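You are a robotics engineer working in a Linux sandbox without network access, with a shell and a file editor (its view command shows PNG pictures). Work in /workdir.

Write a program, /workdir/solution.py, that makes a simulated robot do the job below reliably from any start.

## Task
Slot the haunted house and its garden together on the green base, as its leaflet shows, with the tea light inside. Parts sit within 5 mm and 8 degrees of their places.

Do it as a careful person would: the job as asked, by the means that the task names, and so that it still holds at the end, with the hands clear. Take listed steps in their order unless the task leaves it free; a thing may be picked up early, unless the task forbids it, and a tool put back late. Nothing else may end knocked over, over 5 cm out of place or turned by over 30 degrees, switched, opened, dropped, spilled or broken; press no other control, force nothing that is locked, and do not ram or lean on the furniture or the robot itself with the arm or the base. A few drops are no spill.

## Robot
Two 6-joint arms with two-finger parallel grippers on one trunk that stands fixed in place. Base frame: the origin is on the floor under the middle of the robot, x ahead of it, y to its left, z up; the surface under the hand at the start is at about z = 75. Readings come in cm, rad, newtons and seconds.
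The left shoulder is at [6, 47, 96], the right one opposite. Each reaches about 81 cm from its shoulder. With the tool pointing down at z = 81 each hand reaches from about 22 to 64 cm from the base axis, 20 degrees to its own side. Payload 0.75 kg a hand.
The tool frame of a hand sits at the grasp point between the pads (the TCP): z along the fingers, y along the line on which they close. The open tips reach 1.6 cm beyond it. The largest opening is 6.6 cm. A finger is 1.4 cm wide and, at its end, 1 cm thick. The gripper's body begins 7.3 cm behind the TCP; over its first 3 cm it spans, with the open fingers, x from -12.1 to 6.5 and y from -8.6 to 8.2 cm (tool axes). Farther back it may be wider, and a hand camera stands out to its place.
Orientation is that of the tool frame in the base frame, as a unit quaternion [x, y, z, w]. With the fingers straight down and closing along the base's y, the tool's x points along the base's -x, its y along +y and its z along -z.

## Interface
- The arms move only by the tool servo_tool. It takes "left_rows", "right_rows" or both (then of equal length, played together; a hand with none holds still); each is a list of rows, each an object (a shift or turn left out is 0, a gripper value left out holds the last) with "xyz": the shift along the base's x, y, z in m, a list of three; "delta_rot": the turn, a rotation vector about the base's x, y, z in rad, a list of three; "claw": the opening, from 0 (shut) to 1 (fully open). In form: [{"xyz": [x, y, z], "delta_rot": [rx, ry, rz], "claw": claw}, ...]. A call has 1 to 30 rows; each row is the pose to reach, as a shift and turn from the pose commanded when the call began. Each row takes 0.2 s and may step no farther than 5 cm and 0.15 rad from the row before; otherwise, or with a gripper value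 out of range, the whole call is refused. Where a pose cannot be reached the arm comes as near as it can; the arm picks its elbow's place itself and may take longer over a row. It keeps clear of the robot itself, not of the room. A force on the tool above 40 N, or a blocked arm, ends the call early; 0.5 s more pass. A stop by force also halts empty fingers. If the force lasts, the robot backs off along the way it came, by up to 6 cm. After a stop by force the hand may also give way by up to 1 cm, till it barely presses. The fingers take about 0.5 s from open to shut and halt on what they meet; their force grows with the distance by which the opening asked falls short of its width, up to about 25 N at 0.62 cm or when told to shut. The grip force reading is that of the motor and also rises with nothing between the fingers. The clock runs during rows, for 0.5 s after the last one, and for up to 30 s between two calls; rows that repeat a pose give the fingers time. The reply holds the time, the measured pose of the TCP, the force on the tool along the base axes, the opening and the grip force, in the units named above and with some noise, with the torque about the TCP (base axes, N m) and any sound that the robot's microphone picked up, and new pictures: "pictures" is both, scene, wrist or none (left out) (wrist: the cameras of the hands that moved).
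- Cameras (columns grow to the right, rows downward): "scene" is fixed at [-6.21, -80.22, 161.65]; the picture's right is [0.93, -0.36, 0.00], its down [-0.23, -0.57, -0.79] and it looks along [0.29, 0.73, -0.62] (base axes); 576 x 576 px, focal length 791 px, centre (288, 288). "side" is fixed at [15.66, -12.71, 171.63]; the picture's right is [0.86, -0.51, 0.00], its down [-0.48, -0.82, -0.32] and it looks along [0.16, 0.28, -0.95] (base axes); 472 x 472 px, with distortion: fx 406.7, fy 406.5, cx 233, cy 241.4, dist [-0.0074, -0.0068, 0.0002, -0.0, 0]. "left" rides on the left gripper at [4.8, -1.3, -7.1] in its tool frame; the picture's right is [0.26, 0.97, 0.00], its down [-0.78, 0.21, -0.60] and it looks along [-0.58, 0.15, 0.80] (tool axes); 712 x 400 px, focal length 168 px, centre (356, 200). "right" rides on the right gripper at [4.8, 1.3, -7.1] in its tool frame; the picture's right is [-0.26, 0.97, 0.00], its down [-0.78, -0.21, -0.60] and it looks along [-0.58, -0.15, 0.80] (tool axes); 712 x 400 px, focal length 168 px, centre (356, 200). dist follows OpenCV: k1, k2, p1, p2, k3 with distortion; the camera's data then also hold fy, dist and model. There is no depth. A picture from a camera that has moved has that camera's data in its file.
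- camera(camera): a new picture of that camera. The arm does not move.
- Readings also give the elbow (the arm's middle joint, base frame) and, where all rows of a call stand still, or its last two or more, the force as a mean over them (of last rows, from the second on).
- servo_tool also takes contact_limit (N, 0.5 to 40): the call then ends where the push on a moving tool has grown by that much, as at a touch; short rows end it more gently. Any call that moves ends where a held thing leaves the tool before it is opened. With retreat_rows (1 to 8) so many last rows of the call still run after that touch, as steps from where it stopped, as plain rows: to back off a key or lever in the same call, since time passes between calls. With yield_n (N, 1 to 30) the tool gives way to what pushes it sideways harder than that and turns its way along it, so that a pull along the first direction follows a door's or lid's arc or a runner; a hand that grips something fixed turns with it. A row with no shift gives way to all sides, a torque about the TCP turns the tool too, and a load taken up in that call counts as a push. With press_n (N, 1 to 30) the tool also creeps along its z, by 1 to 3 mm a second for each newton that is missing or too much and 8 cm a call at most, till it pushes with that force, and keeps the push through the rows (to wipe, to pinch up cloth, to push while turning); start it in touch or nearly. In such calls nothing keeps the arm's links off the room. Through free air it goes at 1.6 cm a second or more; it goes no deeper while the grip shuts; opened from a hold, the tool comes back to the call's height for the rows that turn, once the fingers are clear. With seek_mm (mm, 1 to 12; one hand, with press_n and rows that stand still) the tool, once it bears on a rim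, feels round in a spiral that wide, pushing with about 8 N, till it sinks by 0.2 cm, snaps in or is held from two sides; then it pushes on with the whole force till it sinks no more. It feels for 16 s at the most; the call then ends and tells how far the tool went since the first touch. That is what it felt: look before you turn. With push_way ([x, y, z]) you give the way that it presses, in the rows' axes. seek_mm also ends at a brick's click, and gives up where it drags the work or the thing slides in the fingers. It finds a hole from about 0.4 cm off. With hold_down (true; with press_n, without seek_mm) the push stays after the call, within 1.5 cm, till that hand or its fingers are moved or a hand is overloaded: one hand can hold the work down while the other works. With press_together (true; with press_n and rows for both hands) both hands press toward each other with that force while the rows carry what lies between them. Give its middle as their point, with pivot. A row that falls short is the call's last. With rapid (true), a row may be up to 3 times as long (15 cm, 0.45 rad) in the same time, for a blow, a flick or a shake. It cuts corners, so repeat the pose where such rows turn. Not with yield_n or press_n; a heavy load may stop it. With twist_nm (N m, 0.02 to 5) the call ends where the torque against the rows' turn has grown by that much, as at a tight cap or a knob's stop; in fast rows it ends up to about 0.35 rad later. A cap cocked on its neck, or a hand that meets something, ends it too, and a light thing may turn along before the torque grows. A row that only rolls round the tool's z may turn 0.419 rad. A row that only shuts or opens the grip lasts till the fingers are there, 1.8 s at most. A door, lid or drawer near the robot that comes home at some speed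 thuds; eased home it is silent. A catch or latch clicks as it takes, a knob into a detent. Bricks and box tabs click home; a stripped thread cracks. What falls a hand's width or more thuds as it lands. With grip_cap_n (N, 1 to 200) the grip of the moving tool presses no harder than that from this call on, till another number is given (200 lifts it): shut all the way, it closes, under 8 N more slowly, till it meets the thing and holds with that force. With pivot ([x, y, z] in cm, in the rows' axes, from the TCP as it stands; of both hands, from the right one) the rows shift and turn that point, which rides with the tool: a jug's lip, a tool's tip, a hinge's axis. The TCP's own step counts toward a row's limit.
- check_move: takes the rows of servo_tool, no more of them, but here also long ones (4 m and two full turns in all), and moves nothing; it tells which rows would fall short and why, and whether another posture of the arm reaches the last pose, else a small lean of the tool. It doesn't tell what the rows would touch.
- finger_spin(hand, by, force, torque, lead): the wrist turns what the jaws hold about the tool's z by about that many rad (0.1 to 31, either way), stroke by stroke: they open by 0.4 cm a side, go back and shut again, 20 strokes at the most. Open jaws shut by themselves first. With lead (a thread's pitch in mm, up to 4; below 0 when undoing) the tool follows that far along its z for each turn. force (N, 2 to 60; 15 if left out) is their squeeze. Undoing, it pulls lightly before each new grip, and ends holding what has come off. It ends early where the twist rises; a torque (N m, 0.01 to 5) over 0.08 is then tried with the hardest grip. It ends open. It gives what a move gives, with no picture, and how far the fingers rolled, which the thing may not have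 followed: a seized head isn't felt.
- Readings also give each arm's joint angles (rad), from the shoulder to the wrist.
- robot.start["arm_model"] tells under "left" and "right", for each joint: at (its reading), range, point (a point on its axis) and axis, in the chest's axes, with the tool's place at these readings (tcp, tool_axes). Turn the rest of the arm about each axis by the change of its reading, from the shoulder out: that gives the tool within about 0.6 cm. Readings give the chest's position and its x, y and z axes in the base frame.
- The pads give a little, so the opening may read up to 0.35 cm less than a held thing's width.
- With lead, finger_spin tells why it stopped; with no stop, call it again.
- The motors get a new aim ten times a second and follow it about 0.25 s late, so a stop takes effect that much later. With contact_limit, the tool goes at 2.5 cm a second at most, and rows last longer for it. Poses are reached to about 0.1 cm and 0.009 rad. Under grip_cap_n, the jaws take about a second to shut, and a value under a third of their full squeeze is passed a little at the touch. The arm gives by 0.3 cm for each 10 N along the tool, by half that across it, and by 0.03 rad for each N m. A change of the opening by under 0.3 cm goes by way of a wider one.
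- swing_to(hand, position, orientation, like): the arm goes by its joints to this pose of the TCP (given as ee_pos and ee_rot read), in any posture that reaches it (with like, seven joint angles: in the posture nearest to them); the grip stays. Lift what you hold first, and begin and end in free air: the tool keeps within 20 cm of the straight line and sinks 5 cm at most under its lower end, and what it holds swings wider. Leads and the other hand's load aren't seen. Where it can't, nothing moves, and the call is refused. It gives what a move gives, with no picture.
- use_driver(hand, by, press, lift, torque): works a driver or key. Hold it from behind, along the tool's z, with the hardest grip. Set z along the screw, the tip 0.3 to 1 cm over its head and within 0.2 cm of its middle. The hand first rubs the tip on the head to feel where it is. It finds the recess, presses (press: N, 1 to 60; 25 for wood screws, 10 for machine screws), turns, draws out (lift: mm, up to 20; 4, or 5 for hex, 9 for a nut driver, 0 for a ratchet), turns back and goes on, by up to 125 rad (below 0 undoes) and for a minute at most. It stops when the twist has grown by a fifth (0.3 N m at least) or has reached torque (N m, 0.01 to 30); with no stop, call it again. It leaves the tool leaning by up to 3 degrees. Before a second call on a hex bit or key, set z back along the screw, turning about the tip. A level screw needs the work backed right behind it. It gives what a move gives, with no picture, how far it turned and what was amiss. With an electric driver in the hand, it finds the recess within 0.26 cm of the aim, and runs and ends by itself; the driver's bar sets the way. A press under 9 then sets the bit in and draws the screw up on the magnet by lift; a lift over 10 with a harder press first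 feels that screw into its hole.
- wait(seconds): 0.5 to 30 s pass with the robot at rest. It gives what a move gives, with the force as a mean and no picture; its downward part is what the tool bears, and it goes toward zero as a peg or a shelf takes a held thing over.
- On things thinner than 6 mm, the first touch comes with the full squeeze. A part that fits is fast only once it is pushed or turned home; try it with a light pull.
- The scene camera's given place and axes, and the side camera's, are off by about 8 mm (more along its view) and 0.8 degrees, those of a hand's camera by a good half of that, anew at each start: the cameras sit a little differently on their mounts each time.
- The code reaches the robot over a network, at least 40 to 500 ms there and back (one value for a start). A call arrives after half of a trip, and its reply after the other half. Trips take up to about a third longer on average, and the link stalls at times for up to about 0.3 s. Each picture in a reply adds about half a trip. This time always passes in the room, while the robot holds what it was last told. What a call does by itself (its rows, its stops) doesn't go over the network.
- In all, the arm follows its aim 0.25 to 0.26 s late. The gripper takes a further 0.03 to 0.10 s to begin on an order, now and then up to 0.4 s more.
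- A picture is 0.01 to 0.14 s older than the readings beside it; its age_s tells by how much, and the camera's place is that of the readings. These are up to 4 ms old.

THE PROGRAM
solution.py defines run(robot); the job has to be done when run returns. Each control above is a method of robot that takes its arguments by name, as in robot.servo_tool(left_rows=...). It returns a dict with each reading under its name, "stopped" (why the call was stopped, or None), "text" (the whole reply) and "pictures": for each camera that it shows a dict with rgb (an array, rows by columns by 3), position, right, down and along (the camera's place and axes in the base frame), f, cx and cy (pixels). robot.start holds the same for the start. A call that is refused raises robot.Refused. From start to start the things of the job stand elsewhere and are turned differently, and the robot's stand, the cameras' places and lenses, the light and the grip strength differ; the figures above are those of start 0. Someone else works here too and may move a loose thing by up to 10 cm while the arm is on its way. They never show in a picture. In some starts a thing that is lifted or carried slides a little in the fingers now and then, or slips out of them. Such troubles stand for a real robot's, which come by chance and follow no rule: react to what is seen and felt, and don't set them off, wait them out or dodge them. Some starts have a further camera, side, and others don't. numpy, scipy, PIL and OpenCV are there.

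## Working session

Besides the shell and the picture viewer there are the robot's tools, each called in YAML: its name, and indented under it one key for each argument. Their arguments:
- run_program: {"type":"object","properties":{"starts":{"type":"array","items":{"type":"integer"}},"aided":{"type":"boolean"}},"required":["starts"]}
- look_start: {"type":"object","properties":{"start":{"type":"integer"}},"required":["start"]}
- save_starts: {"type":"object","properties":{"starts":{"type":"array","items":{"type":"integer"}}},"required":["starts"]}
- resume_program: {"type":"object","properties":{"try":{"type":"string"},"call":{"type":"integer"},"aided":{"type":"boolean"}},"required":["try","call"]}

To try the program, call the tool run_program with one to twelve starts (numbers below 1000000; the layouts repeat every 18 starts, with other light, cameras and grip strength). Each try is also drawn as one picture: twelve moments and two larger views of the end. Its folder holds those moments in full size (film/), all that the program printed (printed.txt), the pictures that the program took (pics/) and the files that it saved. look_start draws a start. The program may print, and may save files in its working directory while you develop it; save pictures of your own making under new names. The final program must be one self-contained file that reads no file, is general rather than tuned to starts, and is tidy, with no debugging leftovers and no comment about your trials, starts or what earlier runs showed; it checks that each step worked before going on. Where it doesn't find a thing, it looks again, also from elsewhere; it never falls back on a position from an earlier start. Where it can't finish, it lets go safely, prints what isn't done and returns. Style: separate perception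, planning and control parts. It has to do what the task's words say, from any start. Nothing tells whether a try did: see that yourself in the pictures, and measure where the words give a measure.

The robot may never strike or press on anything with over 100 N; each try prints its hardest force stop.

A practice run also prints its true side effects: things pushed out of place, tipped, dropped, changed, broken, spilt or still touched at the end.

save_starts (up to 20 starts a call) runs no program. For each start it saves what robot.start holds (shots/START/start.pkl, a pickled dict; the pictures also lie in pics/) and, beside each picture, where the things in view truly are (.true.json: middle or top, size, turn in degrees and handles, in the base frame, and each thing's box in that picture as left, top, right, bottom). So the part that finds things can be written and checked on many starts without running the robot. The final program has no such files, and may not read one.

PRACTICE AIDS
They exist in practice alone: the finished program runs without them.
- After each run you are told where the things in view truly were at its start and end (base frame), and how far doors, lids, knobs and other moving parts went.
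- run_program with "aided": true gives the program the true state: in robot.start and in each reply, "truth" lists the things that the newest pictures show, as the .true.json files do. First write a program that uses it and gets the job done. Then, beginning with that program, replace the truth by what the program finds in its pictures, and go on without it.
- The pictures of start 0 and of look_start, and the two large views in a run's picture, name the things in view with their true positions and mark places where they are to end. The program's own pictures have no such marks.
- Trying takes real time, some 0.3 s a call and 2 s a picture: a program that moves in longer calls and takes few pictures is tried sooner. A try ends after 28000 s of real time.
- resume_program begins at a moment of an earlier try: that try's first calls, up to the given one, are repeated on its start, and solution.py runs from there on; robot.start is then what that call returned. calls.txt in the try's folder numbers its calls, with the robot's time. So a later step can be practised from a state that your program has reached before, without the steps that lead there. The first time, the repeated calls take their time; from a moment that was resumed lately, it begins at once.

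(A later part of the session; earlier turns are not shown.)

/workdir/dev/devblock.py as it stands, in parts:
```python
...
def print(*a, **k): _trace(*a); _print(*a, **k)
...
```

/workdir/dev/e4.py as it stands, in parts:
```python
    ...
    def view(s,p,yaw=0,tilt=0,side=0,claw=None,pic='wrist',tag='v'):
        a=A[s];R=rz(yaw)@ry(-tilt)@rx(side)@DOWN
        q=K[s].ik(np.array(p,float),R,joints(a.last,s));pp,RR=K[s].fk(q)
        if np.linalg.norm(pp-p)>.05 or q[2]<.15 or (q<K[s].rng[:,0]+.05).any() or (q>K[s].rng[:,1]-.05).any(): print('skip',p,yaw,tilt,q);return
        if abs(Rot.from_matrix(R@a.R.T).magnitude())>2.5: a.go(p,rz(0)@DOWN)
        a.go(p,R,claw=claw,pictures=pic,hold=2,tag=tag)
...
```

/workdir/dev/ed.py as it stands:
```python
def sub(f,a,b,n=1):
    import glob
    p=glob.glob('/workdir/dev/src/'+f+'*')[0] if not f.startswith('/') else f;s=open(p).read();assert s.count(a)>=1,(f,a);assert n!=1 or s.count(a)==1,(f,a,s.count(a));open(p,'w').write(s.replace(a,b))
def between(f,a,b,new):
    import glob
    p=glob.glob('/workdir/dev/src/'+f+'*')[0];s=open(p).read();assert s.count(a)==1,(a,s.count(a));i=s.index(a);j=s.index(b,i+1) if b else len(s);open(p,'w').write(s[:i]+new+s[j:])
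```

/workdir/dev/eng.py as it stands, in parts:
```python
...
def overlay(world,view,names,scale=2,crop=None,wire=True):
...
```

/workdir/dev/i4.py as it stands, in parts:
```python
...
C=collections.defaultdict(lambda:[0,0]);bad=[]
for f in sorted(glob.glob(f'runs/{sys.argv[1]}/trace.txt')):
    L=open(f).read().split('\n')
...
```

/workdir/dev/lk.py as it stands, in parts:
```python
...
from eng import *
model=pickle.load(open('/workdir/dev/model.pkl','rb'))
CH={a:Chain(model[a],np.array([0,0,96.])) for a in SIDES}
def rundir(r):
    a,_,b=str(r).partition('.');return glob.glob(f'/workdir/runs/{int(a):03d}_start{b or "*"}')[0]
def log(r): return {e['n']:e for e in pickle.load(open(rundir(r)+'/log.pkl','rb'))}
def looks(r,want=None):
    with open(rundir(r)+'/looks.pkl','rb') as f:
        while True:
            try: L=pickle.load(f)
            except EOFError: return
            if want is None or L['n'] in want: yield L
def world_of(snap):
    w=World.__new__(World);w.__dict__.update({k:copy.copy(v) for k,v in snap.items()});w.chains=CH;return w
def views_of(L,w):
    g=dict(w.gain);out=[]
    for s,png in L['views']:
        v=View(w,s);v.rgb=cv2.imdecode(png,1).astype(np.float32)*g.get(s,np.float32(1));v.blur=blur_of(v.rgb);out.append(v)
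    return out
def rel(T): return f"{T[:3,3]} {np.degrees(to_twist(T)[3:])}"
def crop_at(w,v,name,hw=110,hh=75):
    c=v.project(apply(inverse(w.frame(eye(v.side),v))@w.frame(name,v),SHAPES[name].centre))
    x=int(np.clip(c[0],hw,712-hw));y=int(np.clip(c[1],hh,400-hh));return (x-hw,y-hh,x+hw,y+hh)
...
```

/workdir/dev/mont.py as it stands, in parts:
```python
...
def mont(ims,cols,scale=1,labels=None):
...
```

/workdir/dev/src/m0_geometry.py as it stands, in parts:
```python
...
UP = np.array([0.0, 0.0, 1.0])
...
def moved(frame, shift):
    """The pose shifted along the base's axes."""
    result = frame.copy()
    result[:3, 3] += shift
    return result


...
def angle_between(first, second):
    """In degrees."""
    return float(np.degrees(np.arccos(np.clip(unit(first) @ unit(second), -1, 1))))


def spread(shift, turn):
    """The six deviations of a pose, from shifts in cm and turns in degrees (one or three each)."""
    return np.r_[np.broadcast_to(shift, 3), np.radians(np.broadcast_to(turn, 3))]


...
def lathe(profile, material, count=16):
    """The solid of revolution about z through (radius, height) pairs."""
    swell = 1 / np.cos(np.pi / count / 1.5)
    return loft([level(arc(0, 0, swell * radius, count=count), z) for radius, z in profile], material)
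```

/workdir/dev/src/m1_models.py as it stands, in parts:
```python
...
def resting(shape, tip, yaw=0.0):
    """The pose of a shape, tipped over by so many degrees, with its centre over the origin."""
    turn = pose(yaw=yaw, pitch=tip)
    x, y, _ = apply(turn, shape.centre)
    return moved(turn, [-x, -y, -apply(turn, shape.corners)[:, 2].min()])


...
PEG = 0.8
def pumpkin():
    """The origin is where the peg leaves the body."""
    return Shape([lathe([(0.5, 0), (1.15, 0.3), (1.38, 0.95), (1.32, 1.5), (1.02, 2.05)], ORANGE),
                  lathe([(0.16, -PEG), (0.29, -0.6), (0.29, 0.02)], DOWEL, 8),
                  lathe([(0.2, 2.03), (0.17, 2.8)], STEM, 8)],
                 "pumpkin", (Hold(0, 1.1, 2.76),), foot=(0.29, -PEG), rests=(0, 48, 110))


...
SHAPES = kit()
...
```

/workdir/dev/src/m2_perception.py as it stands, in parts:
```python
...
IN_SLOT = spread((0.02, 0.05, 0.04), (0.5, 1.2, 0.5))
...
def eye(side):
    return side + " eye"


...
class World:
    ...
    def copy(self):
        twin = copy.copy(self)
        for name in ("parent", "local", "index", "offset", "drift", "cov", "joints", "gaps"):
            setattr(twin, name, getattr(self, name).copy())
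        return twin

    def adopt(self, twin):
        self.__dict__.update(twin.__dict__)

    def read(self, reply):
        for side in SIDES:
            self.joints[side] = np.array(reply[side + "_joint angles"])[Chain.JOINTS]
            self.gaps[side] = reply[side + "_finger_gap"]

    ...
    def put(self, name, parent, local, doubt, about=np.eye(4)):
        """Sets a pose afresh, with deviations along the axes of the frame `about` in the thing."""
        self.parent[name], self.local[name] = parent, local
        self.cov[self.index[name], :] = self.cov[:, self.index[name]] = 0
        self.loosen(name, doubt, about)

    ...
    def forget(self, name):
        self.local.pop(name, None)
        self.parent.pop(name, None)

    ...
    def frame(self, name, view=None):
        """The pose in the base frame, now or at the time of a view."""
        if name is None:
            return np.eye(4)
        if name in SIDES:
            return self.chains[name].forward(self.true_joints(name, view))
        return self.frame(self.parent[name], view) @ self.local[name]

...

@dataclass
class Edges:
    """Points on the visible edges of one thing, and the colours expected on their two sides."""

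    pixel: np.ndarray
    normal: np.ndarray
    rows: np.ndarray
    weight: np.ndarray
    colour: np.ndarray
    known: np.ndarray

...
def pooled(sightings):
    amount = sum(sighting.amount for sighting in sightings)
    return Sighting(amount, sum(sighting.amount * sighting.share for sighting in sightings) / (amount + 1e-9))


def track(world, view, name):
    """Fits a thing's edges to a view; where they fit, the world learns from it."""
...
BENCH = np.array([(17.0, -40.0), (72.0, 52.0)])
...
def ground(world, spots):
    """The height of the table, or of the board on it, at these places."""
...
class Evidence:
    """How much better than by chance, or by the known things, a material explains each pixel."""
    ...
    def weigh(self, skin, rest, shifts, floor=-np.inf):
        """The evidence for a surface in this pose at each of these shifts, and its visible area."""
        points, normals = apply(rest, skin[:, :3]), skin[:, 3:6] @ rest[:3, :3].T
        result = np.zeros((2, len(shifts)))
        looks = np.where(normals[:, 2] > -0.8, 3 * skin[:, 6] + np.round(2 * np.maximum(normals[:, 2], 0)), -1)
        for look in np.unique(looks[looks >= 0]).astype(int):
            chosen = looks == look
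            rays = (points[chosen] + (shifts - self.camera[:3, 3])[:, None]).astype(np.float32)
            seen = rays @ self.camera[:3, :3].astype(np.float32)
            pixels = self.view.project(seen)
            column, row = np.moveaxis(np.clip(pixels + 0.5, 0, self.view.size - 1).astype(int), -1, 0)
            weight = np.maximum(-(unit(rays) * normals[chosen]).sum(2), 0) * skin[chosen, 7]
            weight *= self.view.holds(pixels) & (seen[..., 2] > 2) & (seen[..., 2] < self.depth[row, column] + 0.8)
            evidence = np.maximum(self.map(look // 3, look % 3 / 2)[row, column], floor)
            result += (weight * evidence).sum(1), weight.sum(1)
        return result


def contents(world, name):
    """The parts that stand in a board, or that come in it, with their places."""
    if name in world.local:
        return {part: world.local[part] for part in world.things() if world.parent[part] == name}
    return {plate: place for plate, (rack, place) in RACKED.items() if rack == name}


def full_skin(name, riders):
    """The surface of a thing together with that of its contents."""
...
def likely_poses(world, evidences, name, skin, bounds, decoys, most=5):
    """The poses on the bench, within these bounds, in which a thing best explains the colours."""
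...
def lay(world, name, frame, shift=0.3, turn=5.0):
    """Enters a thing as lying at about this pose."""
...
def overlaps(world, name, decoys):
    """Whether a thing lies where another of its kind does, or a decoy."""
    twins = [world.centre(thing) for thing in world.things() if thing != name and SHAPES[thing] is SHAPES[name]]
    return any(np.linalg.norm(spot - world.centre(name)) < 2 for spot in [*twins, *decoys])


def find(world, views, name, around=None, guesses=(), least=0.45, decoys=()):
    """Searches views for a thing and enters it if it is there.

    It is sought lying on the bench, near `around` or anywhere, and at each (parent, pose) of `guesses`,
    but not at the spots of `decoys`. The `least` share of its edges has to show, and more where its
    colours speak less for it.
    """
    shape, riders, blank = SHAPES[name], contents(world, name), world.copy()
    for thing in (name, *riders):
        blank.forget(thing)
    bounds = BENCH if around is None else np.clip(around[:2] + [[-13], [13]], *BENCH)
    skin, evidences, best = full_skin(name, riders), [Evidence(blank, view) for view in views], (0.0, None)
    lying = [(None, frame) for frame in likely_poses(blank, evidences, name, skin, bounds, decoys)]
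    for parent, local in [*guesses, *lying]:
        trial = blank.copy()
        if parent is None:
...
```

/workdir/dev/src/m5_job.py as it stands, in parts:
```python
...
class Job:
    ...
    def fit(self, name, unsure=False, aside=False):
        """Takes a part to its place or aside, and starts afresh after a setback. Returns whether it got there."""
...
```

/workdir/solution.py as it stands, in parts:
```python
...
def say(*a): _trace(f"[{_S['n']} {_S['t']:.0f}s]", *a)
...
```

```bash
cd /workdir; sed -n 65,78p dev/src/m1*.py; cat > /tmp/e1.py <<'E'
import sys;sys.path.insert(0,'/workdir/dev')
from ed import *
between('m2','    shape, riders, blank = SHAPES[name], contents(world, name), world.copy()',None,'''    def judged(parent, local):
        trial = blank.copy()
        if parent is None:
            lay(trial, name, local, np.clip(shape.radius / 16, 0.3, 1.0), 12 if shape.round else 4)
        else:
            trial.put(name, parent, local, spread(0.25, 3))
        for part, place in riders.items():
            trial.put(part, name, place, IN_SLOT)
        sightings = [track(trial, view, name) for view in views]
        amount = pooled(sightings).amount
        matched = sum(sighting.amount * sighting.share for sighting in sightings if sighting)
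        for evidence in evidences:
            evidence.camera = trial.frame(eye(evidence.view.side), evidence.view)
        total, area = sum(evidence.weigh(skin, trial.frame(name), np.zeros((1, 3)))[:, 0] for evidence in evidences)
        needed = max(least, 0.68 - 0.5 * total / (area + 1e-9))
        if matched > max(needed * amount, 4 * shape.radius) and not overlaps(trial, name, decoys):
            return (total + 0.4 * area) * (matched / amount) ** 2, trial
        return 0.0, None

    def best_of(candidates, best=(0.0, None)):
        return max([best, *itertools.starmap(judged, candidates)], key=lambda entry: entry[0])

    shape, riders, blank = SHAPES[name], contents(world, name), world.copy()
    for thing in (name, *riders):
        blank.forget(thing)
    bounds = BENCH if around is None else np.clip(around[:2] + [[-13], [13]], *BENCH)
    skin, evidences = full_skin(name, riders), [Evidence(blank, view) for view in views]
    lying = [(None, frame) for frame in likely_poses(blank, evidences, name, skin, bounds, decoys)]
    score, best = best_of([*guesses, *lying])
    if best and shape.kind == "pumpkin":
        score, best = best_of([(None, frame) for frame in rolled(best, name)], (score, best))
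    if best:
        world.adopt(best)
    return best is not None
''')
sub('m2','''def find(world, views, name, around''','''def rolled(world, name):
    """All the poses in which a round thing may lie at its spot, which its outline hardly tells apart."""
    shape, centre = SHAPES[name], world.centre(name)
    spot = np.r_[centre[:2], ground(world, centre)]
    return [moved(resting(shape, tip, yaw), spot) for tip in shape.rests for yaw in range(0, 360 if tip else 1, 24)]


def find(world, views, name, around''')
E
python3 /tmp/e1.py; cat > dev/r7.py <<'E'
import sys;sys.path.insert(0,'dev')
from lk import *
import re
for d in sorted(sum([glob.glob('/workdir/runs/'+p) for p in sys.argv[1:]],[])):
    r=d.split('/')[-1].replace('_start','.')
    takes=[(int(m[1]),m[2]) for m in re.finditer(r'\[(\d+) \d+s\] take (\w+ pumpkin)',open(d+'/trace.txt').read())]
    Ls=list(looks(r));out=[]
    for n,name in takes:
        i=max(k for k,L in enumerate(Ls) if L['n']<=n)
        if Ls[i]['after']['parent'].get(name) is not None or i+1>=len(Ls): continue
        ref=world_of(Ls[i+1]['after'])
        if name not in ref.local: continue
        res=[]
        for idx in ([i-1,i],[i+1]):
            w=world_of(Ls[idx[-1]]['after']);vs=sum([views_of(Ls[k],world_of(Ls[k]['after'])) for k in idx],[])
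            t=time.time();ok=find(w,vs,name,ref.centre(name),[(None,ref.frame(name))] if len(idx)==1 else []);t=time.time()-t
            sh=pooled([track(w.copy(),v,name) for v in vs]).share if ok else 0
            res.append(f"{angle_between(w.frame(name)[:3,2],ref.frame(name)[:3,2]):.0f}({sh:.2f})" if ok else 'X')
        out.append(f"{n}/{angle_between(ref.frame(name)[:3,2],UP):.0f}: "+' '.join(res))
    print(r,' | '.join(out),f"{t:.1f}s",flush=True)
E
(timeout 560 python3 dev/r7.py '025_start*' > /tmp/o1.txt &  timeout 560 python3 dev/r7.py '016_start*' > /tmp/o2.txt; wait); cat /tmp/o1.txt /tmp/o2.txt
```

```text
    def skin(self):
        """Samples of the surface as rows of point, normal, material and area; rare colours count more."""
        pitch, rows = self.radius / (5 if self.round else 11), []
        for solid in self.solids:
            points, faces = solid.surface(pitch, 0.02)
            rows.append(np.c_[points, solid.normal[faces], solid.material[faces],
                              np.full(len(faces), pitch ** 2)])
        rows = np.concatenate(rows)
        for material in np.unique(rows[:, 6]):
            rows[rows[:, 6] == material, 7] /= max(np.mean(rows[:, 6] == material), 0.03) ** 0.35
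        return rows[rows[:, 6] != OPEN]


025.57 488/1: 0(0.82) 0(0.87) | 604/49: 1(0.82) 0(0.84) 6.4s
025.58 512/0: 1(0.81) 0(0.88) | 596/1: 2(0.86) 0(0.89) 6.9s
025.59 958/45: 3(0.63) 118(0.84) | 1030/50: 1(0.87) 1(0.81) | 1060/46: 2(0.85) 0(0.79) 5.5s
025.61 458/119: 4(0.82) 1(0.80) | 526/0: 1(0.80) 0(0.89) 5.3s
025.64 34/1: 0(0.79) 0(0.86) | 583/48: 2(0.84) 1(0.90) 4.8s
025.65 18/1: 2(0.84) 0(0.89) | 526/0: 1(0.78) 0(0.90) 5.6s
025.66 493/1: 2(0.82) 0(0.78) | 531/1: 2(0.79) 0(0.83) 7.5s
025.67 546/0: 2(0.85) 0(0.78) | 638/1: 1(0.72) 1(0.84) 6.0s
025.69 521/0: 1(0.81) 0(0.87) | 616/1: 1(0.80) 0(0.89) 5.5s
025.70 586/0: 0(0.83) 0(0.83) | 626/0: 2(0.76) 1(0.88) 6.4s
025.71 631/1: 1(0.81) 0(0.87) | 673/1: 1(0.79) 0(0.89) 5.7s
025.86 650/1: 1(0.78) 0(0.86) | 694/0: 1(0.83) 1(0.87) 5.3s
016.36 505/0: 0(0.80) 0(0.88) | 539/0: 1(0.75) 0(0.87) 5.5s
016.38 531/1: 0(0.80) 1(0.76) | 572/0: 1(0.87) 0(0.90) 4.7s
016.43 523/116: 1(0.83) 1(0.76) | 592/0: 1(0.83) 0(0.89) 5.3s
016.48 529/1: 1(0.79) 1(0.76) | 563/0: 1(0.74) 1(0.83) 7.2s
016.51 523/0: 0(0.76) 0(0.88) | 613/0: 0(0.81) 1(0.89) 4.8s
016.52 685/1: 1(0.80) 0(0.84) | 719/1: 1(0.77) 0(0.82) 6.2s
016.54 485/1: 1(0.69) 0(0.88) | 518/1: 2(0.84) 0(0.87) 5.9s
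016.56 590/1: 2(0.74) 1(0.81) | 629/0: 1(0.86) 0(0.91) 5.5s
016.62 481/0: 1(0.80) 0(0.82) | 514/48: 2(0.78) 1(0.89) 5.4s
016.63 572/0: 1(0.85) 0(0.83) | 605/0: 0(0.81) 0(0.84) 5.3s
016.68 390/0: 0(0.80) 0(0.83) | 431/1: 1(0.82) 0(0.86) 5.5s
016.78 439/50: 1(0.86) 0(0.80) | 469/1: 1(0.75) 1(0.87) 5.3s
```

```bash
cd /workdir; cat > dev/r8.py <<'E'
import sys;sys.path.insert(0,'dev')
from lk import *
Ls={L['n']:L for L in looks('25.59',[956,958,960])};name='first pumpkin'
w=world_of(Ls[960]['after']);vs=views_of(Ls[960],w);print(find(w,vs,name,w.centre(name)),rel(w.frame(name)),angle_between(w.frame(name)[:3,2],UP),w.centre(name))
good=w.frame(name)
w=world_of(Ls[958]['after']);vs=sum([views_of(Ls[k],world_of(Ls[k]['after'])) for k in (956,958)],[])
bad=w.frame(name);blank=w.copy();blank.forget(name);ev=[Evidence(blank,v) for v in vs];ims=[]
for f in (good,bad):
    t=blank.copy();lay(t,name,f,0.3,12);s=[track(t,v,name) for v in vs]
    for e in ev: e.camera=t.frame(eye('right'),e.view)
    print(s,[e.weigh(SHAPES[name].skin,t.frame(name),np.zeros((1,3)))[:,0] for e in ev],t.centre(name),angle_between(t.frame(name)[:3,2],UP))
    ims+=[overlay(t,v,[name],6,crop_at(t,v,name,35,30)) for v in vs]
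print(find(w,vs,name,w.centre(name),[(None,good)]),angle_between(w.frame(name)[:3,2],UP))
cv2.imwrite('dev/a.png',mont(ims,4,1))
E
python3 dev/r8.py
```

```text
True [63.46 -8.08 76.71] [ -2.3  104.26   2.24] 104.27801642750624 [64.43 -8.03 76.46]
[Sighting(amount=np.float64(40.01140958454502), share=np.float64(0.8246119747611761)), Sighting(amount=np.float64(31.40479623571774), share=np.float64(0.6687975438164364))] [array([4.37, 5.97]), array([3.71, 6.1 ])] [64.37 -8.1  76.53] 103.39859307079753
[Sighting(amount=np.float64(47.49578293790384), share=np.float64(0.6113917256288579)), Sighting(amount=np.float64(32.05372320467359), share=np.float64(0.574323553384236))] [array([6.4 , 5.62]), array([8.18, 5.21])] [64.5  -8.06 76.47] 47.49547209836347
True 46.79167130973733
```

View /workdir/dev/a.png

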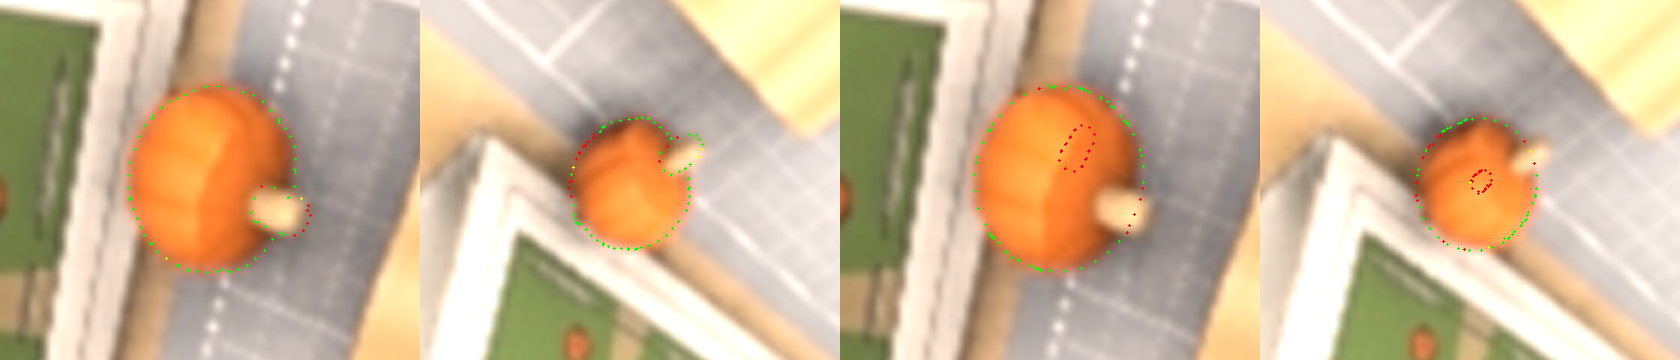

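```bash
cd /workdir; cat > /tmp/e1.py <<'E'
import sys;sys.path.insert(0,'/workdir/dev')
from ed import *
between('m2','    def judged(parent, local):',None,'''    def fitted(candidates):
        for parent, local in candidates:
            trial = blank.copy()
            if parent is None:
                lay(trial, name, local, np.clip(shape.radius / 16, 0.3, 1.0), 12 if shape.round else 4)
            else:
                trial.put(name, parent, local, spread(0.25, 3))
            for part, place in riders.items():
                trial.put(part, name, place, IN_SLOT)
            sightings = [track(trial, view, name) for view in views]
            amount = pooled(sightings).amount
            matched = sum(sighting.amount * sighting.share for sighting in sightings if sighting)
            total, area = sum(evidence.of(trial, name, skin) for evidence in evidences)
            needed = max(least, 0.68 - 0.5 * total / (area + 1e-9))
            if matched > max(needed * amount, 4 * shape.radius) and total > -0.4 * area:
                if not overlaps(trial, name, decoys):
                    yield Fit(trial, matched / amount, total + 0.4 * area)

    shape, riders, blank = SHAPES[name], contents(world, name), world.copy()
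    for thing in (name, *riders):
        blank.forget(thing)
    bounds = BENCH if around is None else np.clip(around[:2] + [[-13], [13]], *BENCH)
    skin, evidences = full_skin(name, riders), [Evidence(blank, view) for view in views]
    lying = [(None, frame) for frame in likely_poses(blank, evidences, name, skin, bounds, decoys)]
    best = max(fitted([*guesses, *lying]), key=lambda fit: fit.colour * fit.share ** 2, default=None)
    if best and shape.kind == "pumpkin" and best.world.parent[name] is None:
        others = fitted((None, frame) for frame in rolled(best.world, name))
        best = max([best, *others], key=lambda fit: fit.share + 0.04 * (fit is best))
    if best:
        world.adopt(best.world)
    return best is not None
''')
sub('m2','''def find(world, views, name, around''','''@dataclass
class Fit:
    """A world with a thing entered in it, the share of its edges that show and what its colours say."""

    world: World
    share: float
    colour: float


def find(world, views, name, around''')
sub('m2','''        return result


def contents(''','''        return result

    def of(self, world, name, skin):
        """The evidence for a thing where another world has it, and its visible area."""
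        self.camera = world.frame(eye(self.view.side), self.view)
        return self.weigh(skin, world.frame(name), np.zeros((1, 3)))[:, 0]


def contents(''')
sub('m1','''lathe([(0.16, -PEG), (0.29, -0.6), (0.29, 0.02)], DOWEL, 8)''','''lathe([(0.16, -PEG), (0.29, -0.6), (0.29, 0.02)], OAK, 8)''')
E
python3 /tmp/e1.py; (timeout 560 python3 dev/r7.py '025_start*' '015_start[34]*' > /tmp/o1.txt &  timeout 560 python3 dev/r7.py '016_start*' '015_start[56]*'> /tmp/o2.txt; wait); cat /tmp/o1.txt /tmp/o2.txt
```

```text
015.39 460/2: 1(0.81) 1(0.87) | 528/49: 0(0.83) 0(0.88) 4.7s
015.40 511/2: 1(0.80) 0(0.87) | 586/1: 1(0.85) 0(0.88) 7.1s
015.41 670/104: 2(0.80) 1(0.88) | 766/50: 3(0.76) 0(0.80) 6.0s
015.44 568/48: 1(0.80) 1(0.85) 4.7s
015.45 555/0: 1(0.88) 0(0.79) | 590/2: 2(0.80) 0(0.82) 6.1s
015.46 26/1: 0(0.84) 0(0.88) | 612/48: 1(0.83) 1(0.89) 4.5s
015.47 28/1: 2(0.81) 1(0.86) | 609/1: 1(0.80) 0(0.89) 6.2s
015.49 518/2: 2(0.85) 2(0.76) | 558/0: 1(0.77) 1(0.83) 6.8s
025.57 488/1: 1(0.81) 0(0.87) | 604/49: 0(0.82) 0(0.84) 7.6s
025.58 512/0: 0(0.80) 0(0.88) | 596/1: 2(0.86) 0(0.89) 9.7s
025.59 958/45: 123(0.79) 118(0.87) | 1030/50: 1(0.86) 0(0.84) | 1060/46: 2(0.85) 0(0.79) 5.5s
025.61 458/119: 4(0.84) 1(0.79) | 526/0: 1(0.80) 0(0.88) 5.6s
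025.64 34/1: 0(0.79) 0(0.86) | 583/48: 2(0.84) 1(0.90) 5.3s
025.65 18/1: 2(0.84) 0(0.89) | 526/0: 1(0.78) 0(0.90) 6.6s
025.66 493/1: 2(0.82) 1(0.79) | 531/1: 2(0.79) 0(0.83) 7.4s
015.50 639/1: 2(0.75) 1(0.84) | 684/0: 1(0.85) 0(0.87) 5.7s
015.53 512/2: 2(0.87) 1(0.84) | 558/0: 1(0.84) 0(0.90) 5.3s
015.55 633/52: 2(0.82) 1(0.78) | 707/5: 4(0.64) 48(0.70) 4.5s
015.60 448/49: 1(0.86) 1(0.84) | 485/1: 0(0.78) 0(0.88) 5.0s
016.36 505/0: 0(0.80) 0(0.88) | 539/0: 1(0.77) 0(0.87) 6.1s
016.38 531/1: 0(0.81) 1(0.75) | 572/0: 1(0.87) 0(0.90) 5.0s
016.43 523/116: 1(0.85) 0(0.75) | 592/0: 1(0.83) 0(0.89) 5.4s
016.48 529/1: 1(0.78) 1(0.76) | 563/0: 1(0.75) 1(0.83) 7.3s
016.51 523/0: 0(0.76) 0(0.88) | 613/0: 0(0.81) 1(0.89) 4.9s
016.52 685/1: 1(0.79) 0(0.84) | 719/1: 1(0.77) 0(0.82) 6.6s
016.54 485/1: 1(0.69) 1(0.89) | 518/1: 2(0.83) 0(0.87) 6.4s
016.56 590/1: 2(0.74) 0(0.81) | 629/0: 0(0.86) 0(0.91) 7.0s
016.62 481/0: 1(0.80) 0(0.82) | 514/48: 2(0.80) 1(0.89) 5.5s
016.63 572/0: 1(0.85) 0(0.83) | 605/0: 0(0.81) 0(0.84) 6.1s
016.68 390/0: 0(0.80) 0(0.85) | 431/1: 1(0.82) 0(0.87) 6.4s
016.78 439/50: 1(0.86) 0(0.80) | 469/1: 1(0.75) 0(0.87) 5.5s
```

```bash
cd /workdir; grep -n "\[70[0-9] \|\[71[0-9] " runs/015_start55/trace.txt | cut -c1-200; python3 - <<'E'
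import sys;sys.path.insert(0,'dev')
from lk import *
ims=[];lab=[]
for L in looks('15.55',range(703,720)):
    w=world_of(L['after'])
    for v in views_of(L,w):
        c=crop_at(w,v,'second pumpkin',45,38)
        ims+=[overlay(w,v,[],4,c),overlay(w,v,['second pumpkin'],4,c)];lab+=[str(L['n'])]*2
cv2.imwrite('dev/a.png',mont(ims[:12],4,1,lab[:12]))
E
```

```text
490:[701 1380s]   grip -> 3.86 gap 3.92 force 0.1
491:[703 1382s]    look r: base (222, 0.79) F (25, 0.83) | l: base (750, 0.85) F (50, 0.7)  in base [-3.92  4.23  0.01] [0.4  1.25 0.6 ] 
492:[703 1382s] ===== second pumpkin 
493:[703 1382s] search ('second pumpkin', array([ 48.49, -26.42,  76.69]))
494:[705 1389s]    look r: base (194, 0.83) 
495:[707 1396s]    look r: base (0, 0.0) 
496:[707 1396s]    find second pumpkin 2 True None [ 48.46 -26.29  75.78] [ 0.83  2.29 -2.21] tilt 2 2.9s
497:[707 1396s] take second pumpkin right lean 25 pinch [ 0.   -0.23  0.65] at [ 48.46 -26.29  75.78] tilt 2 -> base True
498:[710 1410s]    look r: base (0, 0.0) F (59, 0.7)  in base [  9.88 -36.71  -0.71] [-1.18  4.87  3.7 ] 
499:[711 1412s]     settle 1 calls -> 0.6 [-0.   -0.14  0.12] [ 0.06 -0.24 -0.24]
500:[712 1414s]     line True asked [-0.11 -0.11 -2.86] got [-0.21 -0.04 -2.78] force [0.5, 1.0, 1.5] gap 4.62
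501:[713 1415s]    look r: base (0, 0.0) F (71, 0.61)  in base [  9.8  -36.59  -0.8 ] [3.95 7.25 3.34] 
502:[713 1415s]    find second pumpkin 1 False  1.2s
503:[713 1415s]     settle 0 calls -> 1.0 [-0.04  0.11  0.08] [ 0.05 -0.24  0.23]
504:[714 1419s]   grip -> 0.00 gap 2.62 force 23.6
505:[717 1422s]    look r: base (0, 0.0) F (67, 0.45)  in base [  9.72 -36.58   2.92] [2.72 9.37 3.99] tip [ 0.15 -0.17  0.64] lean 33 True 
506:[717 1422s] put second pumpkin right base True [-3.9 -5.2  0. ]
507:[717 1422s] park left
```

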